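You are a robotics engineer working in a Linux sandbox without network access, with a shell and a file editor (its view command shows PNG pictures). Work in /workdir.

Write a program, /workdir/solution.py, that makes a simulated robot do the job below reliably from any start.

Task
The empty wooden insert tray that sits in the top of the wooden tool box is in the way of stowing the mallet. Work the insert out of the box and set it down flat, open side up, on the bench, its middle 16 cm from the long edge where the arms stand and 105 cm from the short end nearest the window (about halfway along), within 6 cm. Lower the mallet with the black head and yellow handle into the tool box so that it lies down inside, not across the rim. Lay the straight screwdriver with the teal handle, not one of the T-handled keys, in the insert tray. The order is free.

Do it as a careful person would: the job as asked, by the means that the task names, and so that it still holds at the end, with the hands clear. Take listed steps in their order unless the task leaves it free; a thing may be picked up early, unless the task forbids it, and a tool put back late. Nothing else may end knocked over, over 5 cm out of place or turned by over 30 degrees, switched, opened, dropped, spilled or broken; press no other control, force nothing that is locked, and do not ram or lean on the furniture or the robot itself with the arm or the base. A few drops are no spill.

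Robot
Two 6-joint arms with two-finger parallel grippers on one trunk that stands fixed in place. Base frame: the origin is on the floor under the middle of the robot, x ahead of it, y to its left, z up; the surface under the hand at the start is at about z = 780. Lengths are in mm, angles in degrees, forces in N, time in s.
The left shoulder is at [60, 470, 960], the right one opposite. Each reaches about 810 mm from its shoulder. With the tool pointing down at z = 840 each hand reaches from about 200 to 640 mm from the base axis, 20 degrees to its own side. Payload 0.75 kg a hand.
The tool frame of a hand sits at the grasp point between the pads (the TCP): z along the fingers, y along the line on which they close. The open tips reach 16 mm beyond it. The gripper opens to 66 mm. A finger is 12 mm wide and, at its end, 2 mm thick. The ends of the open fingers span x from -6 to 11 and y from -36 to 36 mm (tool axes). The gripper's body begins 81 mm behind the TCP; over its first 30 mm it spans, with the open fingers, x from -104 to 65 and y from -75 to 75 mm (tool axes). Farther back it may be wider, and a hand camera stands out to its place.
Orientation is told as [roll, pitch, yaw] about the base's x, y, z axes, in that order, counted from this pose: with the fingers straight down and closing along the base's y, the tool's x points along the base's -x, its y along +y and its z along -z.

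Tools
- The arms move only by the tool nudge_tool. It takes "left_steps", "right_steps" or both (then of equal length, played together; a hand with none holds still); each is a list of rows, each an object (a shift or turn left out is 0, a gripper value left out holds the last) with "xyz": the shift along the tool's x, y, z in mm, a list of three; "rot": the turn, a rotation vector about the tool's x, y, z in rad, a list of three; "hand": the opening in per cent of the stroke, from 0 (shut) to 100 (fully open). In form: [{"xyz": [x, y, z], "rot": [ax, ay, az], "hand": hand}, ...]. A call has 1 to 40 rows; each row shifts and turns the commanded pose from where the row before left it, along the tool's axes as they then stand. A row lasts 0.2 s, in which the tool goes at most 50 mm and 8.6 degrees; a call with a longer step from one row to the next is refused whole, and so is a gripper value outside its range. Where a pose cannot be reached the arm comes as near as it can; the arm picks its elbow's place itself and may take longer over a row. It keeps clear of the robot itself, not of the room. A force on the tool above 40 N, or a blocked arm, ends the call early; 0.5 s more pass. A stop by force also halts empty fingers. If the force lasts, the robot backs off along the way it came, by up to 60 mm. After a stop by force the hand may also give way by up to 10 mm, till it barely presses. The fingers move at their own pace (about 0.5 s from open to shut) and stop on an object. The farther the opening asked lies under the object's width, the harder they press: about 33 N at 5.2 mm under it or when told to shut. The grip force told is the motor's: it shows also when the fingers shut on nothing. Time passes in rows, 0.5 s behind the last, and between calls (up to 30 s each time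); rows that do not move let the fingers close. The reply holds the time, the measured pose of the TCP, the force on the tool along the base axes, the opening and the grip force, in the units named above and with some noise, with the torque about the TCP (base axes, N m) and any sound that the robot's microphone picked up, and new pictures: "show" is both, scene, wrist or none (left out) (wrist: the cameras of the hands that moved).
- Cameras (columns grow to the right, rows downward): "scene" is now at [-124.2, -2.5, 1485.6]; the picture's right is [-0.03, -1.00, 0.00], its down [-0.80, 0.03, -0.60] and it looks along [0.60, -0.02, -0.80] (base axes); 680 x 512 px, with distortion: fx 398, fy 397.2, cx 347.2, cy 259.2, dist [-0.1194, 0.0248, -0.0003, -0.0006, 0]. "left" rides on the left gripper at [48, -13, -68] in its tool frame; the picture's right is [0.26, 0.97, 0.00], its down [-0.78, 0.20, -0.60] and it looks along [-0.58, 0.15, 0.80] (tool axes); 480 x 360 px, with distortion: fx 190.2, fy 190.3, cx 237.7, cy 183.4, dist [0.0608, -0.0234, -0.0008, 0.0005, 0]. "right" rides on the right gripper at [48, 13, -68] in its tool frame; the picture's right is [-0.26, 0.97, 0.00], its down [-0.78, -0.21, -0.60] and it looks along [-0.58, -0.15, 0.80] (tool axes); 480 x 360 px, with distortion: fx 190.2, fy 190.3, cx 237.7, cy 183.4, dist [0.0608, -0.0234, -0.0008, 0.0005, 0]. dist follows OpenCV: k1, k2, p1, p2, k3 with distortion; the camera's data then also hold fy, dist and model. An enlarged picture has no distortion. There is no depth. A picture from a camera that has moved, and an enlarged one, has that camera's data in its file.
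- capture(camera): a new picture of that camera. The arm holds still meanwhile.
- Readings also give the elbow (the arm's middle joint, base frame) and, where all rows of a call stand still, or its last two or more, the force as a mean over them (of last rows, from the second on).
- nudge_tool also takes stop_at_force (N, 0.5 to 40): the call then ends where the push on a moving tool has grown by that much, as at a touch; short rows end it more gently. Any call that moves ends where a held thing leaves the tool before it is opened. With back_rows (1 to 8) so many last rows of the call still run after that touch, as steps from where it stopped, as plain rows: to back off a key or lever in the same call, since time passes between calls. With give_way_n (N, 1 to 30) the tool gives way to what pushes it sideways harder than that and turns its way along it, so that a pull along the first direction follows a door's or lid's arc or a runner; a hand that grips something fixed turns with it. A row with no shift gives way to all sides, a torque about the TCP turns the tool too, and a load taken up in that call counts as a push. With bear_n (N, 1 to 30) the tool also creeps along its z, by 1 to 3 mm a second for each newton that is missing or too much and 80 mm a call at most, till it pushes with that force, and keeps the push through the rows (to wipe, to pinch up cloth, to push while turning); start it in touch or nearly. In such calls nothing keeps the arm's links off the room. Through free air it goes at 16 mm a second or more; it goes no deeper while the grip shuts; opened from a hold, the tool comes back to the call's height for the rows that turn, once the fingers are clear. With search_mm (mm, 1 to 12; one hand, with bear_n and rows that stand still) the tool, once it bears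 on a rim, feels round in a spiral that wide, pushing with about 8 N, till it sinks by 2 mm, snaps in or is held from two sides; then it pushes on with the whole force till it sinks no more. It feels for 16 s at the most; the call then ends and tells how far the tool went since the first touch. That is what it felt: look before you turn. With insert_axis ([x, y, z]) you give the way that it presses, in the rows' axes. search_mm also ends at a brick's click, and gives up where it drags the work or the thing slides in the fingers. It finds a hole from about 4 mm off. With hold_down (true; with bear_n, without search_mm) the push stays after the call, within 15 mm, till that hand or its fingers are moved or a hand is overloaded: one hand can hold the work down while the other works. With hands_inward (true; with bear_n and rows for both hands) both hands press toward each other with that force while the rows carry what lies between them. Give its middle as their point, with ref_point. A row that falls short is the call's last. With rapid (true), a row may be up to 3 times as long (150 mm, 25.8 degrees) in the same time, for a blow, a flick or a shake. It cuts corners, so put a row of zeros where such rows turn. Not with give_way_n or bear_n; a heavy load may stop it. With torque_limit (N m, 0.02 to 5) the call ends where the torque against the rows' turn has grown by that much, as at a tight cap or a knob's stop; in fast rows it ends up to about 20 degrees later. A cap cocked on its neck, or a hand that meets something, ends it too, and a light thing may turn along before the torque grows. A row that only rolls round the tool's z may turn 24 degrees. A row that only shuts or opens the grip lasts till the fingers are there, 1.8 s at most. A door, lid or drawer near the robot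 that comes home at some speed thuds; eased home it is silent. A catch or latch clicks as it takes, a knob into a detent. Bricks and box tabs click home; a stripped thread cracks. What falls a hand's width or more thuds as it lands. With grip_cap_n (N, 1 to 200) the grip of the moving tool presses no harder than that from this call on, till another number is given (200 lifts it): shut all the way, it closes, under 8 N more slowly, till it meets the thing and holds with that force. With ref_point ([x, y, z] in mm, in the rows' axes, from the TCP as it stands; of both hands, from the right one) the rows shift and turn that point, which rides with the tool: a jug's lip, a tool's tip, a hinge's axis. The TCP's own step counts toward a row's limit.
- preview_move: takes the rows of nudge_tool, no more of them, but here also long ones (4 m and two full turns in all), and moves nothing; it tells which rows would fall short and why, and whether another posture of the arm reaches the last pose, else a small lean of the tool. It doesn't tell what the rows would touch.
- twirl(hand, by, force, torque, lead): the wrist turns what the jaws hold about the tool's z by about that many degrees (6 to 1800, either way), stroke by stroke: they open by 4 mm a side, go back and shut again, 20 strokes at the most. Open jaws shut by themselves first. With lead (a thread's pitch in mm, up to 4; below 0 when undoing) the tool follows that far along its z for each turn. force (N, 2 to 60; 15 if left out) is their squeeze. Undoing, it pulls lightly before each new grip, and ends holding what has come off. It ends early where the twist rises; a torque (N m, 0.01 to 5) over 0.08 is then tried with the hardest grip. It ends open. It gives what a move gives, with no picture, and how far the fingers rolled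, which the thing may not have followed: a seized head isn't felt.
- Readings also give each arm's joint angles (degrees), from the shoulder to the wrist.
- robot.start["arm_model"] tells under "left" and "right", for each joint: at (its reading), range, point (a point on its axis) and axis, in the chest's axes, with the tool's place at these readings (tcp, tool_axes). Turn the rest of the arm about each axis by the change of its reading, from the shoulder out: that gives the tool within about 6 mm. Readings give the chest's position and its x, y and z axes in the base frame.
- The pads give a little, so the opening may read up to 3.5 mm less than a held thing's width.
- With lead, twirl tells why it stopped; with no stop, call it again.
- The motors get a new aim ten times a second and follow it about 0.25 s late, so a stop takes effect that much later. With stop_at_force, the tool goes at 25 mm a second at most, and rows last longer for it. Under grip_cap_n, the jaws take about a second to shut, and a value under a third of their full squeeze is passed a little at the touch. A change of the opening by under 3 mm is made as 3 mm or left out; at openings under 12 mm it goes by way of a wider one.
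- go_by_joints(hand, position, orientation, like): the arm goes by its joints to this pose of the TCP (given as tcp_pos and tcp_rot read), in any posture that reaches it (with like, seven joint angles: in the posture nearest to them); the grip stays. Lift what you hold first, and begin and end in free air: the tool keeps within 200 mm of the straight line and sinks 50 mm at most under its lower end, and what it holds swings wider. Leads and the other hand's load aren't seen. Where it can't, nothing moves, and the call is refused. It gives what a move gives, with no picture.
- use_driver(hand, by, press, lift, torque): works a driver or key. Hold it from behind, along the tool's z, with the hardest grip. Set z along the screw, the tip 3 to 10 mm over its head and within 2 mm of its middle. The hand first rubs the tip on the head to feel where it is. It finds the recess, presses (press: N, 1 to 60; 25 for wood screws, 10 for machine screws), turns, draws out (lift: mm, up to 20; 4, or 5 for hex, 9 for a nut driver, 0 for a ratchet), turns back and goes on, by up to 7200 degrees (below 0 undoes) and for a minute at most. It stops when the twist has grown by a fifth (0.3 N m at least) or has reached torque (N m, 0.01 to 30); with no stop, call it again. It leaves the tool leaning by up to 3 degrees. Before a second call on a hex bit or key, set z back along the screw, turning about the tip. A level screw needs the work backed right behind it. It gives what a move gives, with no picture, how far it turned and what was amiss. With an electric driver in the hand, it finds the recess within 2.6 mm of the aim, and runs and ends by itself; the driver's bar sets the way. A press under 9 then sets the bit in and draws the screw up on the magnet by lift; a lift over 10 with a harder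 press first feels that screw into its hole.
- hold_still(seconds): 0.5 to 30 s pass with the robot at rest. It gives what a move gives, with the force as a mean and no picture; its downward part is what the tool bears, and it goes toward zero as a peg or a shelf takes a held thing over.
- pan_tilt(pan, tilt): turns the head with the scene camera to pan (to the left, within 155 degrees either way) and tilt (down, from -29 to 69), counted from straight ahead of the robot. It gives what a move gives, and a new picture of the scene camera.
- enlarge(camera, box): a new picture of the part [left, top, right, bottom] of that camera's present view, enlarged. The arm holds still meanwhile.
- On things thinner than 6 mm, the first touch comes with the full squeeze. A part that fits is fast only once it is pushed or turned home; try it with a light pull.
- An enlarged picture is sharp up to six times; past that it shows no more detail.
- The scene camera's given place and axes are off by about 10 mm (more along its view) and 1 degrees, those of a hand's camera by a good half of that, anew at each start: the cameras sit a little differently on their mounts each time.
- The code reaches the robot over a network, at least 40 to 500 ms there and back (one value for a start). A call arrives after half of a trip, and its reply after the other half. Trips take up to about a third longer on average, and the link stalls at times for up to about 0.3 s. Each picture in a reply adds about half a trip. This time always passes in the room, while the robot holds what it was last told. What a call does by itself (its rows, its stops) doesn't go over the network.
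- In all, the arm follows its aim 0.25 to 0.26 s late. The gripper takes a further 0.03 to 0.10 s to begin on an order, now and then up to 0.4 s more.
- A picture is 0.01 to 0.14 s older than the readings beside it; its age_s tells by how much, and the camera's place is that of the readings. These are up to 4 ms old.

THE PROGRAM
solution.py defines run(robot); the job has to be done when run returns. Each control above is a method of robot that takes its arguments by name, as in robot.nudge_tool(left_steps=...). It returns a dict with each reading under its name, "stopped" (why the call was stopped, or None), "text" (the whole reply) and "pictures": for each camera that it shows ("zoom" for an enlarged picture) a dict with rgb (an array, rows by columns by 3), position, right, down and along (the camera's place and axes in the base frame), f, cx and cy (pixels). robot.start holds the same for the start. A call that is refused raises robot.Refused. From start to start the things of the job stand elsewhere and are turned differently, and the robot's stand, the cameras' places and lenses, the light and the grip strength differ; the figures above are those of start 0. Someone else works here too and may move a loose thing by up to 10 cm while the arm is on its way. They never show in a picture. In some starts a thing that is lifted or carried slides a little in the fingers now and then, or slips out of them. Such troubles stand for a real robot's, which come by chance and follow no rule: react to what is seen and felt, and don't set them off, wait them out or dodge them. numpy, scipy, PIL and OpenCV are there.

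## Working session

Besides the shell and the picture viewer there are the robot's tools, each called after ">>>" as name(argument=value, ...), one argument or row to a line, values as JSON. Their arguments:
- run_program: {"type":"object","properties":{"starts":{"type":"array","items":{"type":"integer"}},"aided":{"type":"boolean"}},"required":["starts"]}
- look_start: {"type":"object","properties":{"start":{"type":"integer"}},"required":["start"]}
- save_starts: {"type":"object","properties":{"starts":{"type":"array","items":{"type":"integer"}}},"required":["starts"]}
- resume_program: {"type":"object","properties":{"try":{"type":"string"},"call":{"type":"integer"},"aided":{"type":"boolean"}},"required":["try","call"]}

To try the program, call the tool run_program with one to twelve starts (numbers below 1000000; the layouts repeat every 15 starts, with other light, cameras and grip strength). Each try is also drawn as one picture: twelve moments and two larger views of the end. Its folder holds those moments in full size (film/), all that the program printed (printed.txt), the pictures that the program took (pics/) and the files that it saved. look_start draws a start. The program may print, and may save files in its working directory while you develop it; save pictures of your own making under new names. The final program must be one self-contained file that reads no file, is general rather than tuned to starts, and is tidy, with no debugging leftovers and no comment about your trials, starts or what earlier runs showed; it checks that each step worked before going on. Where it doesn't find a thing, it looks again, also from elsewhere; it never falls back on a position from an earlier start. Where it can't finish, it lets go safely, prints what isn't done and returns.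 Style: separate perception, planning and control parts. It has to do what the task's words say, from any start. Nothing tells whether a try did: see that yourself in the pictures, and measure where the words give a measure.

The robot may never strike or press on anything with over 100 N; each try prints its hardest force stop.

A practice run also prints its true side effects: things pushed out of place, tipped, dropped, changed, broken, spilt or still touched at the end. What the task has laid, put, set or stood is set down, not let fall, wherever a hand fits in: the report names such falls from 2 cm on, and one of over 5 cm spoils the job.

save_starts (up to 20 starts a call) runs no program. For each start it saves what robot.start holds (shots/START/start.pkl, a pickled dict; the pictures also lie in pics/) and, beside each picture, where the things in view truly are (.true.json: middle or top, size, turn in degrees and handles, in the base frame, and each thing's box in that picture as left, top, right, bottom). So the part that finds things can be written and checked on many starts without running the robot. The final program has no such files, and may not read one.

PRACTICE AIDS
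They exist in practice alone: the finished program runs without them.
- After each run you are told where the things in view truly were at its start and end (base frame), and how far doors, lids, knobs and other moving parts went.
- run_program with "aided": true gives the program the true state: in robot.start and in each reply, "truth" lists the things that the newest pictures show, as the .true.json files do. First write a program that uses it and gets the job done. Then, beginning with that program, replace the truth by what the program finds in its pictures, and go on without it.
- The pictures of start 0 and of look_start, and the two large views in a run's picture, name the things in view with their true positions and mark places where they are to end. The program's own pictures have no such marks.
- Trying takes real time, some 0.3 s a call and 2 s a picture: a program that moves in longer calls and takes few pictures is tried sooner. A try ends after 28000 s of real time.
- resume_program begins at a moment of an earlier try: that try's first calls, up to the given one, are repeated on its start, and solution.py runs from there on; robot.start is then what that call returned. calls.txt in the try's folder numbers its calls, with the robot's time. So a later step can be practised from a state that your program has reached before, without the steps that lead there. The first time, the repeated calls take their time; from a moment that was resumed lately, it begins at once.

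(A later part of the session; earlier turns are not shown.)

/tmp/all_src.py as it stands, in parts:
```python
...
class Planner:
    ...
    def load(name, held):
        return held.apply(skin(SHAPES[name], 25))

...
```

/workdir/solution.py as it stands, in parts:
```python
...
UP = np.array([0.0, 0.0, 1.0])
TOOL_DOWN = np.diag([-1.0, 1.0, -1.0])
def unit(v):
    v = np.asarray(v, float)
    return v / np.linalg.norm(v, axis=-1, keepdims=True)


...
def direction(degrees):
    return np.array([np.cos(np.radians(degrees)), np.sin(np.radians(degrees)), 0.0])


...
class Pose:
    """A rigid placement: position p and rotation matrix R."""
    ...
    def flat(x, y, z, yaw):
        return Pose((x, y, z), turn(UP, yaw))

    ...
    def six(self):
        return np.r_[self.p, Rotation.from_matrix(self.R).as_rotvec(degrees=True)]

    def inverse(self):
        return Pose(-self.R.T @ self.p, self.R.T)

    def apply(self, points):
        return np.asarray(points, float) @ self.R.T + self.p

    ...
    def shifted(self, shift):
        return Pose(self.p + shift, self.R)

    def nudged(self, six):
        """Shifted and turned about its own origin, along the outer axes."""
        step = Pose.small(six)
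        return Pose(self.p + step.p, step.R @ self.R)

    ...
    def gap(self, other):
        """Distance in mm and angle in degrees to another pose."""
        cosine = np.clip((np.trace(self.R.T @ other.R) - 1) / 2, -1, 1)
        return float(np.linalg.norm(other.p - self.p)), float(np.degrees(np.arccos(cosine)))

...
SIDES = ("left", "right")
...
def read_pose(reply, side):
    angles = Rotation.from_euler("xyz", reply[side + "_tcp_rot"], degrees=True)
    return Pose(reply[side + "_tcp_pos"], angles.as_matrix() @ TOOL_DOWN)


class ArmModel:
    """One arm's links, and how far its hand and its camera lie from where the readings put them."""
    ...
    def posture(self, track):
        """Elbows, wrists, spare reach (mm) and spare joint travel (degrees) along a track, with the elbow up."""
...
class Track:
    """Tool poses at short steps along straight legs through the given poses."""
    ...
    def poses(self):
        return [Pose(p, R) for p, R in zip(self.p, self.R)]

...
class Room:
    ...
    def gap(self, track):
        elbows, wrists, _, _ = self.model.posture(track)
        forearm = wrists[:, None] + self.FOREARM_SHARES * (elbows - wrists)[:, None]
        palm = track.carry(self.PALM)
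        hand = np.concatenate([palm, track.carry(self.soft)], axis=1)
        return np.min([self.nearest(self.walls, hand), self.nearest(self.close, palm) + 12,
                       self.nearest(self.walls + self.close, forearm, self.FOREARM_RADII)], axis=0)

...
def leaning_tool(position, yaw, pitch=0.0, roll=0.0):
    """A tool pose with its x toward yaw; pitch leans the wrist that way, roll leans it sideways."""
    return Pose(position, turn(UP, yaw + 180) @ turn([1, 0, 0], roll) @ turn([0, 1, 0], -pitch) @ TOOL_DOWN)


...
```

```bash
cd /workdir && cat runs/009_start1/printed.txt | cut -c1-220; cat dev/t15.py
```

```text
[1] move1 l [ 299.9  520.1 1150.2] x180 t0>-180 off [ 2.2  1.9 -3.1] 1.0 lead [-2.2 -1.9  3.1] F [5. 1. 3.] w 65.9
[6] move1 r [ 299.9 -519.9 1150.2] x180 t0>-180 off [-0.7 -1.8 -2.2] 0.9 lead [0.7 1.8 2.2] F [ -8.   2. -10.] w 65.9
[11] hand l True [-5.3  6.5  2.4] [-4.  -0.9 -0.7]
[11] hand r True [-4.2 -1.9  4.2] [ 0.9 -0.1 -0.2]
[11] hand l True [0.3 3.1 3.6] [-4.3 -0.5 -0.7]
[11] hand r True [ 0.1 -2.6  3.4] [ 1.2 -0.1 -0.1]
[11] calibrate True [ 2.8 -3.3 -9.4  0.2  1.  -0.5]
[12] bench [241.2, -717.4, 780.0] [0.0, 0.0, 0.6] goal [391.  334.1 780. ] (3s)
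[13] locate box True [387.  -17.3 780. ] 0.4 ERR [-3.   2.7  0. ] 0.4 truetilt 0
[13] locate tray True [386.1  71.1 928. ] 0.4 ERR [-3.9  2.1 -0. ] 0.4 truetilt 0
[13] locate mallet True [ 607.1 -349.6  809. ] 40.7 ERR [-3.9  9.3  0. ] 0.7 truetilt 0
[16] locate screwdriver True [691.   60.3 789. ] 6.0 ERR [ 102.2 -186.2    0. ] -85.0 truetilt 0
[16] pick r tray_pulls 0.06 [387.3 -23.9 954.3] x-180 t15>-180
[18] move1 r [ 373.   -24.  1007.4] x-180 t15>-180 off [-0.   0.7  6.7] 0.5 lead [ 0.7  1.1 -4.5] F [-11. -22.  -9.] w 65.9
[19] hand r True [-0.5 -2.   2.4] [ 0.7  0.1 -0.4]
[19] locate tray True [386.1  71.4 928. ] 0.4 ERR [-3.9  2.4 -0. ] 0.4 truetilt 0
[24] move1 r [379.  -23.7 985.2] x-180 t15>-180 off [-0.1 -0.7 -6.4] 0.9 lead [ 0.6 -1.1 13.6] F [-1. -0. -6.] w 40.1
[25] STOP stopped in row 4 (right hand): the force on the tool changed by as much as was asked; the commanded pose now l
[26] feel 10.6 r [387.3 -23.6 954.3] x-180 t15>-180 off [ 0.3  3.  11.5] 1.3 lead [ 0.6 -1.1 13.6] F [1. 3. 6.] w 40.1
[27] move1 r [ 373.   -23.8 1007.4] x-180 t15>-180 off [  3.    0.2 -13.3] 1.1 lead [-2.3 -1.3 26.8] F [-1. -4. -8.] w 40.1
Trying again: the fingers missed the tray.
[28] move2 r [ 299.9 -519.9 1150.2] x180 t0>-180 off [-3.8 -0.1 19.3] 2.8 lead [ 1.4 -1.2  7.5] F [ -9.   3. -10.] w 40.1
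[29] locate tray True [386.1  71.2 928. ] 0.4 ERR [-3.9  2.2 -0. ] 0.4 truetilt 0
[29] locate mallet True [ 607.2 -349.5  809. ] 40.7 ERR [-3.8  9.4  0. ] 0.7 truetilt 0
[32] locate screwdriver True [690.9  60.6 789. ] 4.7 ERR [ 102.1 -185.9    0. ] -86.3 truetilt 0
[32] pick r tray_pulls 0.06 [387.3 -23.8 954.3] x-180 t15>-180
[34] move1 r [ 373.   -23.9 1007.4] x-180 t15>-180 off [ 2.1 -3.6 -1.1] 0.8 lead [-0.6  2.4  8.6] F [-12. -21.  -7.] w 65.9
[35] hand r True [-0.4 -2.   2.1] [ 0.8  0.1 -0.3]
[35] locate tray True [386.1  71.2 928. ] 0.5 ERR [-3.9  2.2 -0. ] 0.5 truetilt 0
[40] move1 r [379.  -23.8 985.2] x-179 t15>-179 off [-0.3  0.5 -4.3] 0.6 lead [ 1.  -3.1 18.1] F [ -7. -11.  -8.] w 40.1
[41] STOP stopped in row 3 (right hand): the force on the tool changed by as much as was asked; the commanded pose now l
[42] STOP stopped in row 2 (right hand): the force on the tool changed by as much as was asked; the commanded pose now l
[42] feel 24.0 r [387.3 -23.7 954.3] x-179 t15>-179 off [-6.2 -0.5 23.2] 0.4 lead [ 1.  -3.1 18.1] F [ -9. -15.  -7.] w 40.1
[43] move1 r [ 373.1  -23.9 1007.4] x-179 t15>-179 off [  3.   -1.4 -12. ] 1.3 lead [-2.  -1.6 30.1] F [ 3.  2. -3.] w 40.1
Trying again: the fingers missed the tray.
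[44] move2 r [ 299.9 -519.9 1150.2] x180 t0>-180 off [-2.7  4.3 23. ] 2.8 lead [ 0.7 -5.9  7.1] F [-10.   3. -12.] w 40.1
[45] locate tray True [386.1  71.2 928. ] 0.5 ERR [-3.9  2.2 -0. ] 0.5 truetilt 0
[45] locate mallet True [ 607.  -349.4  809. ] 40.6 ERR [-4.   9.5  0. ] 0.6 truetilt 0
[48] locate screwdriver True [691.   60.8 789. ] 4.5 ERR [ 102.2 -185.8    0. ] -86.5 truetilt 0
[48] pick r tray_pulls 0.06 [387.3 -23.8 954.3] x-180 t15>-180
[50] move1 r [ 373.1  -23.9 1007.4] x-180 t15>-180 off [ 1.8 -4.8 -6.1] 1.0 lead [-1.1 -1.1 13.3] F [-11. -20.  -7.] w 65.9
[51] hand r True [ 0.2 -2.   2.1] [ 0.8  0.1 -0.3]
[51] locate tray True [386.   71.2 928. ] 0.5 ERR [-4.   2.2 -0. ] 0.5 truetilt 0
[56] move1 r [379.  -23.8 985.2] x-180 t15>-180 off [ 0.1 -1.3 -6.6] 0.9 lead [ 1.3 -3.2 28.7] F [-1.  0. -4.] w 40.1
[57] STOP stopped in row 4 (right hand): the force on the tool changed by as much as was asked; the commanded pose now l
[58] feel 7.5 r [387.2 -23.8 954.3] x-180 t15>-180 off [1.6 1.5 8.5] 1.7 lead [ 1.3 -3.2 28.7] F [5. 8. 5.] w 40.1
[59] jaws 0 -> 5.7
[60] feel 2.7 r [390.1 -82.  961.5] x-179 t16>-175 off [-0.3  2.7  0.1] 0.8 lead [ 1.3 -3.2 28.7] F [12. 20.  5.] w 5.7
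[62] move1 r [ 373.9  -81.  1014.2] x-179 t17>-174 off [  4.3  -0.4 -10.7] 0.3 lead [-3.  -2.8 39.4] F [ 1.  1. -9.] w 26.8
[63] move1 r [ 299.9 -519.9 1150.2] x180 t0>-180 off [ 2.4  0.7 24.8] 2.6 lead [-5.3 -3.6 14.6] F [ -9.   3. -12.] w 26.8
[64] locate tray True [386.6  16.2 928. ] 0.8 ERR [-3.4  3.2 -0. ] 0.8 truetilt 0
[64] locate mallet True [ 607.2 -349.4  809. ] 40.7 ERR [-3.8  9.5  0. ] 0.7 truetilt 0
[67] locate screwdriver True [691.   60.9 789. ] 4.4 ERR [ 102.2 -185.6    0. ] -86.6 truetilt 0
[67] pick l tray_picks 0.23 [388.3 111.3 952.5] x-179 t0>-180
[69] move1 l [ 388.3  111.3 1007.5] x-179 t0>-180 off [-2.3  2.6  3.2] 1.0 lead [ 0.1 -4.5 -0.1] F [-14.  16.  -8.] w 65.9
[70] hand l True [-1.   5.6  2. ] [-4.2 -0.1  0.1]
[70] locate tray True [386.7  16.2 928. ] 0.9 ERR [-3.3  3.2 -0. ] 0.9 truetilt 0
[73] move1 l [388.3 111.2 984.5] x-179 t0>-180 off [ 0.  -0.7 -1.3] 0.4 lead [-1.  -1.3 -4.7] F [ 4. -4.  8.] w 40.1
[74] feel 3.1 l [388.3 111.2 952.5] x-179 t0>-180 off [ 1.9 -0.9  3.1] 0.2 lead [-1.  -1.3 -4.7] F [ 7. -7. 13.] w 39.7
[75] jaws 0 -> 5.5
[77] move1 l [ 388.3  111.2 1010.5] x-179 t0>-180 off [ 0.8 -0.7 -7. ] 1.2 lead [-2.6 -3.9 18.4] F [ -6.   7. -13.] w 5.7
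[78] hand l False [-1.   5.6  2. ] [-4.2 -0.1  0.1]
[78] held tray [-2.2  0.9 -4.6  0.9 -0.2  0.1] tilt 2.0 ERR [-3.6  3.6  1.2] 0.1 truetilt 2
[80] move3 l [395.5 428.7 867.5] x-180 t1>78 off [ 0.4 -0.3 -1.8] 0.1 lead [-3.1  0.1 -2.1] F [1. 0. 4.] w 5.7
[81] hand l False [-1.   5.6  2. ] [-4.2 -0.1  0.1]
[81] held tray [-9.1 -1.3  2.2 -0.2  2.4 -1.6] tilt 2.5 ERR [-6.   3.8 -1.2] 0.8 truetilt 3
[82] move1 l [400.8 430.3 866.2] x-178 t2>163 off [-0.5 -1.1 -2.9] 1.1 lead [-2.6  1.2  0.8] F [ 6. -0.  0.] w 5.7
[84] move1 l [400.8 430.3 846.2] x-178 t2>163 off [-0.2  0.6 -1.8] 0.1 lead [-3.5  0.1 -2.5] F [ 1. -2.  4.] w 5.7
[85] STOP stopped in row 10 (left hand): the force on the tool changed by as much as was asked; the commanded pose now l
[85] feel -1.1 l [400.8 430.3 806.2] x-178 t2>163 off [ 2.3 -0.3 -1.1] 0.3 lead [-3.5  0.1 -2.5] F [-2. -0.  4.] w 5.9
[87] move1 l [400.8 430.3 866.2] x-178 t2>163 off [ -3.7   1.  -12.2] 1.1 lead [ 0.1 -0.9  9.7] F [ -2.  -0. -11.] w 26.8
[88] hand l False [-1.   5.6  2. ] [-4.2 -0.1  0.1]
[88] locate tray True [390.6 332.  780. ] 0.2 ERR [-7.4  4.   0. ] 0.2 truetilt 0
[89] move1 l [ 299.9  520.1 1150.2] x180 t0>-180 off [3.2 4.2 3.2] 0.9 lead [-3.  -5.1  6.4] F [  2.  -1. -10.] w 26.8
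[90] locate tray True [390.6 331.5 780. ] 0.1 ERR [-7.4  3.5  0. ] 0.1 truetilt 0
[90] locate mallet True [ 606.8 -349.2  809. ] 40.4 ERR [-4.2  9.7  0. ] 0.4 truetilt 0
[93] locate screwdriver True [690.9  60.3 789. ] 5.3 ERR [ 102.2 -186.2    0. ] -85.7 truetilt 0
[93] pick r mallet_picks 0.08 [ 651.4 -311.2  804.1] x-140 t17>-140
[95] move2 r [ 634.7 -325.5  875.8] x-140 t17>-140 off [-6.2 -0.9 -1. ] 1.0 lead [ 0.9 -2.6 15.6] F [-22.  -3.   0.] w 65.7
[96] hand r False [ 0.2 -2.   2.1] [ 0.8  0.1 -0.3]
[96] locate mallet True [ 617.1 -357.   809. ] 42.2 ERR [6.1 1.8 0. ] 2.2 truetilt 0
[98] move1 r [ 653.5 -324.   834.7] x-138 t17>-138 off [ 0.2  1.1 -0.6] 0.3 lead [ 0.7 -3.7 16.2] F [-24.  -4.   3.] w 61.8
[99] feel -1.0 r [ 660.4 -317.8  804.1] x-138 t17>-138 off [ 1.9 -4.  -1.3] 0.1 lead [ 0.7 -3.7 16.2] F [-25.  -6.   4.] w 61.8
[100] jaws 0 -> 19.8
[103] STOP stopped in row 1 (right hand): the force on the tool passed its limit at 40 N (the readings are from after the
Trying again: the right arm stopped: stopped in row 1 (right hand): the force on the tool passed its limit at 40 N (the readings are from after the stop); the commanded pose is now the measured one.
[104] STOP stopped in row 4 (right hand): the force on the tool passed its limit at 40 N (the readings are from after the
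Trying again: the right arm stopped: stopped in row 4 (right hand): the force on the tool passed its limit at 40 N (the readings are from after the stop); the commanded pose is now the measured one.
[105] STOP stopped in row 7 (right hand): the force on the tool passed its limit at 40 N (the readings are from after the
Trying again: the right arm stopped: stopped in row 7 (right hand): the force on the tool passed its limit at 40 N (the readings are from after the stop); the commanded pose is now the measured one.
[106] STOP stopped in row 3 (right hand): the force on the tool passed its limit at 40 N (the readings are from after the
Trying again: the right arm stopped: stopped in row 3 (right hand): the force on the tool passed its limit at 40 N (the readings are from after the stop); the commanded pose is now the measured one.
[107] STOP stopped in row 3 (right hand): the force on the tool passed its limit at 40 N (the readings are from after the
Trying again: the right arm stopped: stopped in row 3 (right hand): the force on the tool passed its limit at 40 N (the readings are from after the stop); the commanded pose is now the measured one.
[108] STOP stopped in row 3 (right hand): the force on the tool passed its limit at 40 N (the readings are from after the
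Trying again: the right arm stopped: stopped in row 3 (right hand): the force on the tool passed its limit at 40 N (the readings are from after the stop); the commanded pose is now the measured one.
[109] STOP stopped in row 3 (right hand): the force on the tool passed its limit at 40 N (the readings are from after the
Trying again: the right arm stopped: stopped in row 3 (right hand): the force on the tool passed its limit at 40 N (the readings are from after the stop); the commanded pose is now the measured one.
[110] STOP stopped in row 4 (right hand): the force on the tool passed its limit at 40 N (the readings are from after the
Trying again: the right arm stopped: stopped in row 4 (right hand): the force on the tool passed its limit at 40 N (the readings are from after the stop); the commanded pose is now the measured one.
Trying again: the right arm stopped: the arm fell short.
[112] locate tray True [390.5 331.2 780. ] 0.0 ERR [-7.5  3.2  0. ] 0.0 truetilt 0
[112] locate mallet False [ 617.1 -357.   809. ] 42.2 ERR [ 348.6  150.7 -392. ] 43.2 truetilt 21
[115] locate screwdriver True [690.9  60.7 789. ] 4.3 ERR [ 102.1 -185.8    0. ] -86.7 truetilt 0
[115] viewpoint l 69
[115] viewpoint r 108
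[117] move1 r [ 523.5 -345.7  980. ] x-105 t0>-180 off [-15.7 -11.4  -5.5] 2.1 lead [20.4 10.8 74.6] F [-16.  -5.  -3.] w 65.5
[118] hand r True [-0.1 -1.8  2.4] [-0.6  0.9 -0.4]
[118] locate mallet False [ 617.1 -357.   809. ] 42.2 ERR [173.3  81.9 -10. ] 66.2 truetilt 4
[118] viewpoint l 36
[118] viewpoint r 29
[119] move1 r [ 299.9 -519.9 1150.2] x180 t0>-180 off [13.2  9.2  8.1] 1.4 lead [ 7.2  1.6 66.5] F [ 2.  1. -8.] w 65.5
[121] move1 l [319.7 320.1 980. ] x150 t0>-180 off [ 0.8  3.5 11.4] 1.5 lead [-3.8 -8.5 -5. ] F [ 2. -1.  7.] w 65.7
[122] hand l True [-5.7  8.5  2. ] [-3.2  1.7  1.2]
[122] locate mallet False [ 617.1 -357.   809. ] 42.2 ERR [173.3  81.9 -10. ] 66.2 truetilt 4
[122] viewpoint l 15
[122] viewpoint r 29
[123] move1 l [ 299.9  520.1 1150.2] x180 t0>-180 off [ -2.7  -2.7 -13.7] 1.5 lead [-1.1 -5.9  8.7] F [ -4.  -2. -11.] w 65.7
[125] move1 r [ 349.7 -547.5  980. ] x-57 t20>165 off [-12.9  -4.6  12.9] 2.1 lead [20.1  6.2 53.6] F [0. 2. 7.] w 65.5
[126] hand r False [-0.1 -1.8  2.4] [-0.6  0.9 -0.4]
[126] locate mallet False [ 617.1 -357.   809. ] 42.2 ERR [173.3  81.9 -10. ] 66.2 truetilt 4
[126] viewpoint l 21
[126] viewpoint r 24
[128] STOP stopped in row 19 (right hand): the force on the tool passed its limit at 40 N (the readings are from after th
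Trying again: the right arm stopped: stopped in row 19 (right hand): the force on the tool passed its limit at 40 N (the readings are from after the stop); the commanded pose is now the measured one.
[129] move1 r [ 299.9 -519.9 1150.2] x180 t0>-180 off [ 1.7 -1.9 -7. ] 0.8 lead [18.4  8.1 60.7] F [ -8.   2. -10.] w 65.5
Not done: the mallet does not lie in the tool box; the screwdriver does not lie in the tray.
from lib import *
def joints_of(M,pose):
    t=Track([pose]);turns=t.R;d=t.p-M.hand*turns[:,:,2]-M.shoulder;span=np.linalg.norm(d,axis=1);s=np.clip(span,100,M.upper+M.fore-.01)
    way=np.arctan2(d[:,1],d[:,0]);lean=np.arccos(d[:,2]/span)-np.arccos((M.upper**2+s**2-M.fore**2)/(2*M.upper*s));bend=np.arccos((s**2-M.upper**2-M.fore**2)/(2*M.upper*M.fore))
    A=Rotation.from_euler("ZY",np.c_[way,lean+bend]).as_matrix().transpose(0,2,1)@turns
    return np.degrees(np.c_[way,lean,bend,np.arctan2(A[:,1,2],A[:,0,2]),np.arccos(A[:,2,2]),np.arctan2(A[:,2,1],-A[:,2,0])])[0],M.upper+M.fore-span[0]
L=pickle.load(open(sys.argv[1]+'/log.pkl','rb'));st=L['start']
aim={h:read_pose(st,h) for h in SIDES};Ms={h:ArmModel(st,h) for h in SIDES};prev={h:joints_of(Ms[h],aim[h])[0] for h in SIDES}
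for n,(c,k,r) in enumerate(L['log'],1):
    for h in SIDES:
        if h+'_steps' not in k: continue
        P=[aim[h]]
        for row in k[h+'_steps']: P.append(P[-1]@Pose(row.get('xyz',(0,0,0)),Rotation.from_rotvec(row.get('rot',(0,0,0))).as_matrix()))
        rd=read_pose(r,h);aim[h]=P[-1]
        if r['stopped']: aim[h]=rd if 'measured one' in r['stopped'] else min(Track(P,.5,.3).poses(),key=lambda a:a.gap(rd)[0])
        q,sp=joints_of(Ms[h],aim[h]);qr,_=joints_of(Ms[h],rd);mv=q-joints_of(Ms[h],P[max(0,len(P)-3)])[0]
        if P[0].gap(P[-1])[0]>0 and h=='right' and (n<30 or 93<n): print(n,h[0],'S' if r['stopped'] else ' ',f'sp {sp:3.0f} lead',aim[h].p-rd.p,'dq',wrap(q-qr),'mv',np.sign(np.round(mv,1)).astype(int),'F',np.round(r[h+'_force']),r[h+'_gripper_width'],np.round(qr))
```

```bash
cd /workdir && sed -i "s/ and h=='right' and (n<30 or 93<n)//" dev/t15.py && python dev/t15.py runs/009_start1 | cut -c1-170; python - <<'E'
import pickle
L=pickle.load(open('/workdir/runs/009_start1/log.pkl','rb'))
for n in (25,103,104,128): print(n,L['log'][n-1][2]['text'][:900]); print()
E
```

```text
1 l   sp 145 lead [-2.2 -1.9  3.1] dq [-1.  -0.7 -0.1  0.8  0.1 -0.8] mv [ 1  1 -1 -1  1  1] F [5. 1. 3.] 65.9 [ 13.  -7.  81.  -1. 107.  13.]
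6 r   sp 145 lead [0.7 1.8 2.2] dq [ 1.1 -0.  -0.4 -0.9  0.1  0.8] mv [-1  1 -1  1 -1 -1] F [ -8.   2. -10.] 65.9 [-13.  -8.  81.   1. 107. -13.]
18 r   sp  34 lead [ 0.7  1.1 -4.5] dq [ 0.2  0.5 -0.  -0.5 -0.2  0.1] mv [ 1  1 -1 -1  1  1] F [-11. -22.  -9.] 65.9 [ 60.  46.  39. -12.  87.  59.]
21 r   sp  43 lead [ 2.1 -2.7 -6.5] dq [-0.2  0.1  1.1 -0.3 -0.7  0.3] mv [-1  1  1 -1 -1  1] F [-4. -4.  3.] 40.1 [ 59.  46.  42. -13.  83.  59.]
22 r   sp  45 lead [ 2.1 -2.9  0.3] dq [-0.4 -0.5  0.8  0.  -0.5  0.2] mv [-1 -1  1  1 -1  1] F [ 5. 10.  6.] 40.1 [ 59.  46.  44. -13.  82.  60.]
23 r   sp  45 lead [ 0.6 -1.8  7.2] dq [-0.2 -1.   0.5  0.2 -0.3 -0. ] mv [-1 -1 -1  1  1 -1] F [ 9. 16.  4.] 40.1 [ 59.  46.  44. -13.  82.  60.]
24 r   sp  44 lead [ 0.6 -1.1 13.6] dq [-0.1 -1.5  0.2 -0.1 -0.2 -0.3] mv [ 1 -1 -1  1  1 -1] F [-1. -0. -6.] 40.1 [ 59.  46.  44. -12.  82.  60.]
25 r S sp  48 lead [ 3.2 -0.9  0.9] dq [-0.3 -1.1  1.9 -0.2 -2.3  0.2] mv [ 1 -1 -1  0  1  0] F [ -8. -13.  -5.] 40.1 [ 59.  46.  44. -12.  81.  59.]
26 r   sp  54 lead [  4.7  -3.6 -10.3] dq [-0.5 -0.5  2.9 -0.6 -3.1  0.1] mv [-1  1  1 -1 -1  0] F [1. 3. 6.] 40.1 [ 58.  47.  46. -12.  77.  60.]
27 r   sp  42 lead [ 1.7 -1.1 14.3] dq [-0.1 -2.7  2.3 -0.5 -2.6 -0.2] mv [ 1 -1 -1  1  1 -1] F [-1. -4. -8.] 40.1 [ 59.  47.  40. -12.  86.  59.]
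28 r   sp 138 lead [ 6.3 -1.7 -7.2] dq [-0.1  0.5  1.  -0.  -1.8 -0.6] mv [-1  1 -1  1  1 -1] F [ -9.   3. -10.] 40.1 [-14.  -8.  78.   4. 109. -13.]
34 r   sp  38 lead [ 3.5  2.7 -3.9] dq [ 0.1  0.3  0.4 -0.8 -1.5  0.1] mv [ 1  1 -1 -1  1  1] F [-12. -21.  -7.] 65.9 [ 59.  45.  41. -12.  86.  59.]
37 r   sp  44 lead [ 2.8 -0.5 -9.6] dq [-0.2 -0.1  2.2 -0.4 -2.4 -0.2] mv [ 0  1  1 -1 -1  1] F [3. 2. 6.] 40.1 [ 59.  46.  42. -13.  83.  60.]
38 r   sp  48 lead [ 3.8 -1.5 -5. ] dq [-0.4 -0.6  2.2 -0.1 -2.5 -0.5] mv [-1 -1  1  1 -1 -1] F [4. 7. 6.] 40.1 [ 59.  46.  44. -13.  82.  60.]
39 r   sp  48 lead [ 4.9 -2.2  1.3] dq [-0.6 -1.2  2.  -0.1 -2.4 -0.2] mv [-1 -1  1  1 -1 -1] F [ -8. -11.  -6.] 40.1 [ 59.  46.  44. -12.  82.  59.]
40 r   sp  48 lead [ 5.2 -2.7  5.6] dq [-0.6 -1.8  2.2 -0.2 -2.6  0.1] mv [-1 -1 -1  0  1  1] F [ -7. -11.  -8.] 40.1 [ 59.  46.  44. -12.  82.  59.]
41 r S sp  50 lead [ 6.  -2.4  2.1] dq [-0.6 -1.6  2.7 -0.3 -3.2  0.1] mv [ 1 -1 -1  1  1 -1] F [ -6. -11.  -6.] 40.1 [ 59.  46.  44. -12.  82.  59.]
42 r S sp  50 lead [ 5.1 -1.9  1.9] dq [-0.5 -1.5  2.5 -0.1 -3.1 -0.2] mv [ 1 -1 -1  1  1 -1] F [ -9. -15.  -7.] 40.1 [ 59.  46.  44. -13.  81.  60.]
43 r   sp  43 lead [ 3.2 -1.4 14. ] dq [-0.3 -2.9  2.8 -0.2 -3.3 -0.1] mv [ 1 -1 -1 -1  1  0] F [ 3.  2. -3.] 40.1 [ 59.  46.  41. -13.  86.  59.]
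44 r   sp 138 lead [  6.3  -6.6 -11.8] dq [-1.5  0.   2.4  0.3 -3.2 -1.8] mv [-1  1 -1  1  1 -1] F [-10.   3. -12.] 40.1 [-13.  -7.  77.   4. 111. -12.]
50 r   sp  45 lead [ 4.2 -0.9 -2.9] dq [-0.4 -1.   2.5 -0.3 -2.9  0.3] mv [ 1  1 -1 -1  1  1] F [-11. -20.  -7.] 65.9 [ 59.  45.  42. -13.  85.  59.]
53 r   sp  49 lead [ 4.8 -4.1 -8. ] dq [-0.7 -1.3  3.9  0.  -3.8  0.2] mv [-1  1  1  1 -1  1] F [2. 3. 6.] 40.1 [ 59.  46.  42. -13.  83.  60.]
54 r   sp  52 lead [ 6.8 -4.9 -1.1] dq [-0.9 -1.6  3.1  0.1 -3.3  0. ] mv [-1 -1  1  1 -1 -1] F [4. 8. 5.] 40.1 [ 59.  46.  45. -13.  81.  60.]
55 r   sp  50 lead [ 6.8 -4.1  6. ] dq [-0.8 -2.   2.6 -0.2 -3.  -0.1] mv [-1 -1 -1  0  1 -1] F [-3. -4. -4.] 40.1 [ 59.  46.  44. -12.  82.  60.]
56 r   sp  49 lead [ 6.7 -2.9 12.6] dq [-0.6 -2.5  2.3 -0.5 -2.9 -0.2] mv [ 1 -1 -1 -1  1 -1] F [-1.  0. -4.] 40.1 [ 59.  46.  44. -12.  82.  60.]
57 r S sp  53 lead [ 7.4 -3.4  2.3] dq [-0.8 -1.9  3.2 -0.3 -3.8 -0.1] mv [ 1 -1 -1  1  1  0] F [3. 6. 1.] 40.1 [ 59.  46.  45. -13.  80.  60.]
58 r   sp  58 lead [ 8.4 -3.6 -4.8] dq [-0.9 -0.9  2.8 -0.4 -3.7  0. ] mv [-1  1  1 -1 -1  1] F [5. 8. 5.] 40.1 [ 58.  46.  48. -13.  76.  60.]
60 r   sp 105 lead [10.5 -4.9  3.2] dq [-1.4 -1.4  2.1 -0.1 -3.7 -0.3] mv [-1 -1  1  0 -1 -1] F [12. 20.  5.] 5.7 [ 55.  35.  66. -13.  67.  58.]
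62 r   sp  93 lead [ 5.3 -2.3 13.8] dq [-0.6 -2.4  1.5 -0.3 -2.7 -0.6] mv [ 1 -1 -1 -1  1 -1] F [ 1.  1. -9.] 26.8 [ 56.  32.  63. -13.  74.  57.]
63 r   sp 139 lead [  3.3  -4.5 -15.1] dq [-1.2 -0.7  3.7  0.5 -3.8 -1.4] mv [-1  1 -1  1  1 -1] F [ -9.   3. -12.] 26.8 [-14.  -7.  75.   4. 111. -13.]
69 l   sp  67 lead [ 0.1 -4.5 -0.1] dq [-0.3  0.9 -1.4 -0.1  0.6 -0.2] mv [-1  1 -1 -1  1 -1] F [-14.  16.  -8.] 65.9 [-47.  35.  56.  -2.  87. -47.]
72 l   sp  73 lead [-1. -2. -6.] dq [-0.1  0.8 -0.1 -0.3  0.  -0.3] mv [ 1  1  1 -1 -1 -1] F [ 3. -3.  7.] 40.1 [-47.  37.  57.  -3.  83. -47.]
73 l   sp  76 lead [-1.  -1.3 -4.7] dq [-0.2  0.8 -0.4  0.1  0.4 -0.3] mv [ 1 -1  1 -1 -1  0] F [ 4. -4.  8.] 40.1 [-47.  36.  58.  -3.  82. -47.]
74 l   sp  88 lead [-2.9 -0.4 -7.8] dq [-0.3  0.6  0.5  0.1 -0.2 -0.2] mv [ 0  1  1  1 -1  1] F [ 7. -7. 13.] 39.7 [-47.  38.  62.  -3.  77. -47.]
76 l   sp  65 lead [-1.7 -4.5 11.4] dq [-0.5 -0.5 -1.3 -0.   0.6 -0.5] mv [ 0 -1 -1  0  1 -1] F [-11.  13. -10.] 5.7 [-46.  37.  55.  -3.  87. -47.]
77 l   sp  62 lead [-2.6 -3.9 18.4] dq [-0.5 -1.7 -0.7 -0.1 -0.1 -0.4] mv [-1 -1 -1 -1  1 -1] F [ -6.   7. -13.] 5.7 [-47.  37.  53.  -3.  88. -48.]
79 l   sp 253 lead [-2.7 -0.2 -3.9] dq [-0.4  0.2  0.6  0.7 -0.4 -0.8] mv [-1  1  1 -1 -1  1] F [3. 0. 5.] 5.7 [ -4.  16. 108.  -9.  54.   1.]
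80 l   sp 254 lead [-3.1  0.1 -2.1] dq [-0.4  0.   0.5  0.8 -0.1 -1.1] mv [-1  1  0  1 -1 -1] F [1. 0. 4.] 5.7 [ -5.  20. 108.  -7.  52.  -1.]
82 l   sp 257 lead [-2.6  1.2  0.8] dq [-0.2 -0.8  1.   0.8 -0.8 -1.2] mv [ 1 -1  1  1 -1 -1] F [ 6. -0.  0.] 5.7 [ -5.  20. 109.  -6.  50.  -3.]
83 l   sp 265 lead [-3.7  0.8 -4.3] dq [-0.2  0.   1.1  0.5 -1.1 -0.7] mv [ 1  1  1 -1 -1  1] F [ 4. -2.  4.] 5.7 [ -5.  21. 110.  -6.  46.  -3.]
84 l   sp 265 lead [-3.5  0.1 -2.5] dq [-0.3 -0.1  0.8  0.7 -0.6 -1. ] mv [ 0  1  1 -1 -1  1] F [ 1. -2.  4.] 5.7 [ -5.  22. 111.  -7.  45.  -2.]
85 l S sp 271 lead [-5.9  0.5  0.1] dq [-0.3 -0.6  1.   0.9  0.  -1.1] mv [ 0  1  0  0 -1  0] F [-2. -0.  4.] 5.9 [ -5.  28. 112.  -8.  37.  -1.]
87 l   sp 258 lead [ 0.1 -0.8 11.9] dq [-0.4 -2.  -0.1  0.8  1.  -1.3] mv [ 0 -1 -1  1  1 -1] F [ -2.  -0. -11.] 26.8 [ -5.  21. 110.  -6.  48.  -3.]
89 l   sp 138 lead [-3.1 -5.   8.7] dq [-1.6 -0.6 -1.3  0.8  1.2 -1.4] mv [ 1 -1 -1  0  1  1] F [  2.  -1. -10.] 26.8 [ 15.  -7.  80.  -5. 107.  13.]
95 r   sp  53 lead [12.   0.2 -8.9] dq [-0.4  2.  -1.7  1.  -2.  -1.3] mv [-1  1 -1  1 -1 -1] F [-22.  -3.   0.] 65.7 [ 12.  54.  50.  10.  62. -32.]
98 r   sp  35 lead [12.2 -0.5 -8. ] dq [-0.4  2.3 -2.6  0.6 -1.5 -1. ] mv [-1  1 -1  1  1 -1] F [-24.  -4.   3.] 61.8 [ 11.  63.  42.  11.  61. -35.]
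99 r   sp  29 lead [10.6  3.8 -6.6] dq [ 0.1  2.2 -2.7  0.3 -1.4 -0.5] mv [ 1  1 -1 -1 -1  1] F [-25.  -6.   4.] 61.8 [ 11.  68.  38.  11.  60. -35.]
101 r   sp  27 lead [17.9  2.5 27.2] dq [-0.1 -0.9 -2.7  0.2 -1.  -0.4] mv [ 0 -1 -1 -1  1  1] F [ -8.  -2. -12.] 19.6 [ 11.  68.  37.  11.  64. -34.]
102 r   sp  26 lead [15.7  2.3 45. ] dq [-0.2 -3.7 -0.3  0.8 -2.1 -0.8] mv [ 1 -1 -1 -1  1  1] F [ 10.   1. -16.] 19.6 [ 12.  68.  34.  10.  66. -33.]
103 r S sp  28 lead [0. 0. 0.] dq [0. 0. 0. 0. 0. 0.] mv [ 1  1  1 -1  1  1] F [-17.  -3.  -5.] 19.6 [ 11.  68.  35.  10.  65. -33.]
104 r S sp  26 lead [0. 0. 0.] dq [0. 0. 0. 0. 0. 0.] mv [ 1  1 -1  1 -1 -1] F [12.  3. -2.] 19.6 [ 11.  68.  33.   9.  73. -31.]
105 r S sp  12 lead [0. 0. 0.] dq [0. 0. 0. 0. 0. 0.] mv [ 1  1 -1  1 -1 -1] F [-23.  -5.  -6.] 19.6 [ 11.  67.  23.   8.  97. -23.]
106 r S sp  18 lead [0. 0. 0.] dq [0. 0. 0. 0. 0. 0.] mv [ 1  1 -1  1 -1 -1] F [-20.  -4.  -7.] 19.6 [ 11.  67.  28.   8.  96. -22.]
107 r S sp  25 lead [0. 0. 0.] dq [0. 0. 0. 0. 0. 0.] mv [ 1  1 -1  1 -1 -1] F [-19.  -3.  -5.] 19.6 [ 11.  67.  33.   8.  96. -21.]
108 r S sp  30 lead [0. 0. 0.] dq [0. 0. 0. 0. 0. 0.] mv [ 1  1 -1  1 -1 -1] F [-19.  -4.  -5.] 19.6 [ 11.  67.  37.   9.  97. -20.]
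109 r S sp  39 lead [0. 0. 0.] dq [0. 0. 0. 0. 0. 0.] mv [ 1  1 -1  1 -1 -1] F [-17.  -4.  -3.] 19.4 [ 11.  66.  41.   9.  97. -18.]
110 r S sp  42 lead [0. 0. 0.] dq [0. 0. 0. 0. 0. 0.] mv [ 1  1 -1  1 -1 -1] F [2. 1. 1.] 19.4 [ 11.  63.  43.   9. 100. -17.]
111 r   sp 104 lead [-5.2 -2.  10.9] dq [-0.2 -1.7 -0.6 -0.6 -0.1  0.3] mv [-1 -1 -1 -1  1  1] F [  2.   1. -12.] 19.4 [ -9.   2.  69.   1. 112.  -9.]
117 r   sp 100 lead [1.1 0.7 0.6] dq [ 0.2 -0.3  0.3 -0.3 -0.7 -0.4] mv [ 1  1 -1 -1 -1 -1] F [-16.  -5.  -3.] 65.5 [ 15.  32.  66.  -1.  81. -59.]
119 r   sp 131 lead [-3.3  0.1  9.7] dq [ 0.1 -1.  -1.1 -0.2  0.5  0.5] mv [-1 -1 -1  1  1  1] F [ 2.  1. -8.] 65.5 [ -9.  -6.  78.  -0. 107.  -9.]
121 l   sp 227 lead [-3.9 -8.5 -2.7] dq [-1.9  1.1 -0.6  0.3  0.7 -1.4] mv [-1  1  1  0 -1 -1] F [ 2. -1.  7.] 65.7 [-28.   2. 103.  -4.  74.   2.]
123 l   sp 151 lead [-1.2 -5.8 11. ] dq [-2.  -0.3 -2.   0.9  1.5 -1.7] mv [ 1  1 -1  0  1  1] F [ -4.  -2. -11.] 65.7 [ 12.  -8.  85.  -3. 104.  10.]
125 r   sp 302 lead [-0.6 -2.2 -3.4] dq [-0.4  0.5  0.2 -0.1 -0.2 -0.6] mv [-1  1  1  1 -1 -1] F [0. 2. 7.] 65.5 [ -18.  -14.  120.    3.   53. -143.]
128 r S sp 185 lead [0. 0. 0.] dq [0. 0. 0. 0. 0. 0.] mv [ 1  1 -1 -1 -1  1] F [11. 12.  7.] 65.5 [43. 14. 92. -0. 74. -2.]
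129 r   sp 147 lead [4.4 4.2 5.2] dq [ 1.7  0.8 -1.7 -0.7  0.8  1.4] mv [-1  1 -1 -1  1 -1] F [ -8.   2. -10.] 65.5 [-12.  -8.  83.  -0. 105. -11.]
25 time: 38.3
left_tcp_pos: [301.5, 523.2, 1148.4]
left_tcp_rot: [-1.1, 0.1, 0.0]
left_force: [4.1, 1.1, 5.6]
left_torque: [-0.11, 0.33, 0.0]
left_gripper_width: 65.9
left_grasp_force: 0.1
left_joint angles: [-13.2, -18.6, 0.0, 92.2, 1.0, 106.8, -13.0]
left_elbow: [22.0, 460.9, 1263.0]
right_tcp_pos: [381.6, -22.1, 975.0]
right_tcp_rot: [0.7, -14.7, 0.1]
right_force: [-7.5, -12.8, -5.4]
right_torque: [0.37, -0.11, 0.13]
right_gripper_width: 40.1
right_grasp_force: 0.0
right_joint angles: [58.7, 35.2, 0.0, 55.3, -12.3, 81.3, 59.5]
right_elbow: [175.0, -280.9, 1171.0]
right joints allow a turn about the tool's z of: [110.0, -230.0]
chest position: [-0.1, 0.1, 960.2]
chest axes: [[1.0, 0.0, 0.0], [0.0, 1.0, 0.0], [0.0, 0.0, 1.0]]
head pan, tilt: [0.1, 50.1]
stopped in row 4 (right hand): the force on the tool changed by as much as was asked; the commanded pose now lies on the row's line, as fa

103 time: 163.7
left_tcp_pos: [303.4, 519.4, 1156.3]
left_tcp_rot: [-4.6, -1.2, 0.7]
left_force: [-1.0, -0.9, -0.7]
left_torque: [0.13, -0.24, 0.09]
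left_gripper_width: 26.8
left_grasp_force: 0.0
left_joint angles: [-15.3, -18.3, 0.0, 90.5, 5.0, 107.8, -13.1]
left_elbow: [23.0, 459.9, 1264.1]
right_tcp_pos: [658.7, -316.0, 818.1]
right_tcp_rot: [1.8, -15.1, 41.5]
right_force: [-17.4, -2.6, -4.6]
right_torque: [0.2, -0.21, -0.08]
right_gripper_width: 19.6
right_grasp_force: 27.6
right_joint angles: [11.5, 56.4, 0.0, 46.1, 9.9, 65.6, -33.4]
right_elbow: [337.0, -414.0, 1076.0]
right joints allow a turn about the tool's z of: [200.0, -140.0]
chest position: [0.0, 0.1, 960.2]
chest axes: [[1.0, 0.0, -0.0001], [0.0, 1.0, 0.0001], [0.0001, -0.0001, 1.0]]
head pan, tilt: [0.1, 50.1]
stops so far: 1, the hardest at 40 N
stopped in row 1 (right hand): the force on the tool passed its limit at 40 N (t

104 time: 166.2
left_tcp_pos: [303.3, 519.4, 1156.3]
left_tcp_rot: [-4.6, -1.2, 0.7]
left_force: [-0.1, -1.0, -1.6]
left_torque: [0.15, -0.24, 0.06]
left_gripper_width: 26.8
left_grasp_force: 0.0
left_joint angles: [-15.3, -18.3, 0.0, 90.5, 5.0, 107.9, -13.2]
left_elbow: [24.0, 460.0, 1264.0]
right_tcp_pos: [638.7, -321.7, 822.7]
right_tcp_rot: [4.9, -9.1, 39.9]
right_force: [12.4, 3.1, -2.3]
right_torque: [-0.06, 0.22, 0.05]
right_gripper_width: 19.6
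right_grasp_force: 28.5
right_joint angles: [11.5, 56.4, 0.0, 44.6, 8.9, 73.5, -30.9]
right_elbow: [337.1, -413.8, 1076.9]
right joints allow a turn about the tool's z of: [200.0, -140.0]
chest position: [0.0, -0.0, 960.2]
chest axes: [[1.0, 0.0, -0.0001], [0.0, 1.0, 0.0001], [0.0001, -0.0001, 1.0]]
head pan, tilt: [0.1, 50.1]
stops so far: 2, the hardest at 40 N
stopped in row 4 (right hand): the force on the tool passed its limit at 40 N (the

128 time: 219.3
left_tcp_pos: [303.0, 510.4, 1138.5]
left_tcp_rot: [-3.3, -0.7, 1.0]
left_force: [2.5, -0.7, 2.5]
left_torque: [-0.05, 0.43, 0.06]
left_gripper_width: 65.7
left_grasp_force: 0.0
left_joint angles: [-12.2, -19.6, 0.0, 95.0, 3.5, 104.5, -10.4]
left_elbow: [16.0, 460.9, 1263.0]
right_tcp_pos: [328.0, -225.0, 974.1]
right_tcp_rot: [-0.4, -0.3, 44.5]
right_force: [10.9, 11.7, 7.0]
right_torque: [-0.28, 0.29, -0.01]
right_gripper_width: 65.5
right_grasp_force: 0.1
right_joint angles: [42.6, 2.7, 0.0, 103.3, -0.4, 73.6, -1.8]
right_elbow: [114.0, -420.0, 1257.1]
right joints allow a turn about the tool's z of: [170.0, -170.0]
chest position: [-0.1, 0.2, 960.2]
chest axes: [[1.0, 0.0001, 0.0], [-0.0001, 1.0, -0.0001], [0.0, 0.0001, 1.0]]
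head pan, tilt: [0.1, 50.1]
stops so far: 9, the hardest at 40 N
stopped in row 19 (right hand): the force on the tool passed its limit at 40 N (the
```

```bash
cd /workdir && python - <<'E'
import pickle
L=pickle.load(open('/workdir/runs/009_start1/log.pkl','rb'))
for n in (25,41,85,103,128): print(n,L['log'][n-1][2]['stopped']); print(L['log'][n-1][2]['text'].split('head pan')[1]); print([k for k in L['log'][n-1][2] if 'left' not in k])
print(L['start']['arm_model']['right'])
E
ls runs
```

```text
25 stopped in row 4 (right hand): the force on the tool changed by as much as was asked; the commanded pose now lies on the row's line, as far along as the tool got
, tilt: [0.1, 50.1]
stopped in row 4 (right hand): the force on the tool changed by as much as was asked; the commanded pose now lies on the row's line, as far along as the tool got
['stopped', 'text', 'time', 'right_tcp_pos', 'right_tcp_rot', 'right_force', 'right_torque', 'right_gripper_width', 'right_grasp_force', 'right_joint angles', 'right_elbow', "right joints allow a turn about the tool's z of", 'chest position', 'chest axes', 'head pan, tilt', 'stopped in row 4 (right hand)', 'truth', 'pictures']
41 stopped in row 3 (right hand): the force on the tool changed by as much as was asked; the commanded pose now lies on the row's line, as far along as the tool got
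, tilt: [0.1, 50.1]
stopped in row 3 (right hand): the force on the tool changed by as much as was asked; the commanded pose now lies on the row's line, as far along as the tool got
['stopped', 'text', 'time', 'right_tcp_pos', 'right_tcp_rot', 'right_force', 'right_torque', 'right_gripper_width', 'right_grasp_force', 'right_joint angles', 'right_elbow', "right joints allow a turn about the tool's z of", 'chest position', 'chest axes', 'head pan, tilt', 'stopped in row 3 (right hand)', 'truth', 'pictures']
85 stopped in row 10 (left hand): the force on the tool changed by as much as was asked; the commanded pose now lies on the row's line, as far along as the tool got
, tilt: [0.1, 50.1]
stopped in row 10 (left hand): the force on the tool changed by as much as was asked; the commanded pose now lies on the row's line, as far along as the tool got
['stopped', 'text', 'time', 'right_tcp_pos', 'right_tcp_rot', 'right_force', 'right_torque', 'right_gripper_width', 'right_grasp_force', 'right_joint angles', 'right_elbow', 'chest position', 'chest axes', 'head pan, tilt', 'truth', 'pictures']
103 stopped in row 1 (right hand): the force on the tool passed its limit at 40 N (the readings are from after the stop); the commanded pose is now the measured one
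, tilt: [0.1, 50.1]
stops so far: 1, the hardest at 40 N
stopped in row 1 (right hand): the force on the tool passed its limit at 40 N (the readings are from after the stop); the commanded pose is now the measured one
['stopped', 'text', 'time', 'right_tcp_pos', 'right_tcp_rot', 'right_force', 'right_torque', 'right_gripper_width', 'right_grasp_force', 'right_joint angles', 'right_elbow', "right joints allow a turn about the tool's z of", 'chest position', 'chest axes', 'head pan, tilt', 'stops so far', 'stopped in row 1 (right hand)', 'truth', 'pictures']
128 stopped in row 19 (right hand): the force on the tool passed its limit at 40 N (the readings are from after the stop); the commanded pose is now the measured one
, tilt: [0.1, 50.1]
stops so far: 9, the hardest at 40 N
stopped in row 19 (right hand): the force on the tool passed its limit at 40 N (the readings are from after the stop); the commanded pose is now the measured one
['stopped', 'text', 'time', 'right_tcp_pos', 'right_tcp_rot', 'right_force', 'right_torque', 'right_gripper_width', 'right_grasp_force', 'right_joint angles', 'right_elbow', "right joints allow a turn about the tool's z of", 'chest position', 'chest axes', 'head pan, tilt', 'stops so far', 'stopped in row 19 (right hand)', 'truth', 'pictures']
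{'at': [60.39, 22.14, 0.0, 42.43, 0.0, 116.06, 60.28], 'range': [[-175.0, 175.0], [-104.0, 70.0], [0.0, 0.0], [2.0, 178.0], [-175.0, 175.0], [-105.0, 126.0], [-175.0, 175.0]], 'point': [[60.0, -470.0, -48.1], [60.0, -470.0, 0.0], [60.0, -470.0, 0.0], [143.1, -323.7, 255.4], [232.4, -166.7, 341.3], [277.0, -88.2, 384.3], [276.4, -89.2, 279.5]], 'axis': [[0.0, 0.0, 1.0], [-0.8694, 0.4941, 0.0], [0.0, 0.0, 0.0], [-0.8694, 0.4941, 0.0], [0.4462, 0.7852, 0.4294], [-0.8694, 0.4941, -0.0001], [-0.0054, -0.0096, -0.9999]], 'slides': [False, False, False, False, False, False, False], 'tcp': [276.0, -90.1, 184.5], 'tool_axes': [[-1.0, -0.001, 0.0046], [-0.001, 1.0, -0.0096], [-0.0046, -0.0096, -0.9999]]}
002_start0
003_start0
004_start0
004_start4
005_start0
007_start1
007_start2
007_start3
007_start5
007_start7
007_start8
008_start1
009_start1
```

```bash
cd /workdir && cat > dev/exp_joints.py <<'E'

import pickle
def run(robot):
    log=[];rng=np.random.default_rng(3)
    for side in SIDES:
        M=ArmModel(robot.start,side);aim=read_pose(robot.start,side);s=np.sign(M.shoulder[1])
        def go(target,pace=(20,6),tag='',**o):
            nonlocal aim
            P=Track([aim,target],*pace).poses();steps=[(a.inverse()@b).six() for a,b in zip(P,P[1:])]
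            r=robot.nudge_tool(**{side+'_steps':[{"xyz":x[:3].tolist(),"rot":np.radians(x[3:]).tolist()} for x in steps]},**o)
            log.append((side,tag,[(p.p,p.R) for p in P],{k:v for k,v in r.items() if k not in('pictures','truth')}))
            aim=target
            if r['stopped']:
                rd=read_pose(r,side);print(side,tag,r['stopped'][:70],np.round(r[side+'_force']))
                aim=rd if 'measured one' in r['stopped'] else min(Track(P,.5,.3).poses(),key=lambda a:a.gap(rd)[0])
            return r
        def at(way,reach,z,spin=0,pitch=0):
            return leaning_tool(M.shoulder*[1,1,0]+direction(way)*reach+z*UP,way+180,pitch)@Pose.flat(0,0,0,spin)
        go(at(0,260,1140),(36,8))
        for i in range(9):
            while True:
                t=at(-s*rng.uniform(0,45),rng.uniform(250,620),rng.uniform(1040,1120),rng.uniform(-40,40),rng.uniform(0,40))
                if 60<M.posture(Track([t]))[2][0] and M.posture(Track([t]))[3][0]>15:break
            go(t,(36,8),'big')
            for j in range(3): go(aim.nudged(np.r_[rng.normal(0,12,3),rng.normal(0,2,3)]),(20,6) if j else (5,1.5),'small')
        if side=='left':
            print(robot.preview_move(left_steps=[{"xyz":[0,0,10]}])['text'])
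            base=at(0,560,1060,0,40);go(base,(20,6))
            for spare in (60,45,32,22):
                for pace in (5,20):
                    d=unit(base.apply((0,0,-200))-M.shoulder);t=base.shifted(d*(M.posture(Track([base]))[2][0]-spare))
                    r=go(t,(pace,6),f'out{spare}/{pace}');a=np.round(r[side+'_force']);r=go(t.shifted(-50*d),(pace,6),f'in{spare}/{pace}');print(spare,pace,a,np.round(r[side+'_force']))
        go(at(0,400,1100,0,10),(20,6))
        for k in range(3):
            go(aim.shifted(30*UP),tag='up');go(aim.shifted(-40*UP),(5,1.5),'guard',stop_at_force=4)
            go(at(-s*20,480,1080,20,30),tag='after');go(at(0,400,1100,0,10),tag='after')
        t=at(-s*10,450,1080,10,20);e=Rotation.from_matrix(t.R@TOOL_DOWN.T).as_euler('xyz',degrees=True)
        r=robot.go_by_joints(hand=side,position=t.p.tolist(),orientation=e.tolist());print('gbj',read_pose(r,side).p-t.p,read_pose(r,side).gap(t)[1],r['text'].split('head pan')[1]);aim=t
        go(at(-s*20,480,1080,20,30),tag='after2');go(at(0,260,1140),tag='after2')
    pickle.dump(dict(start={k:v for k,v in robot.start.items() if k!='truth'},log=log),open('log.pkl','wb'))
E
cat src/*.py dev/exp_joints.py > solution.py
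```

```text
(no output)
```

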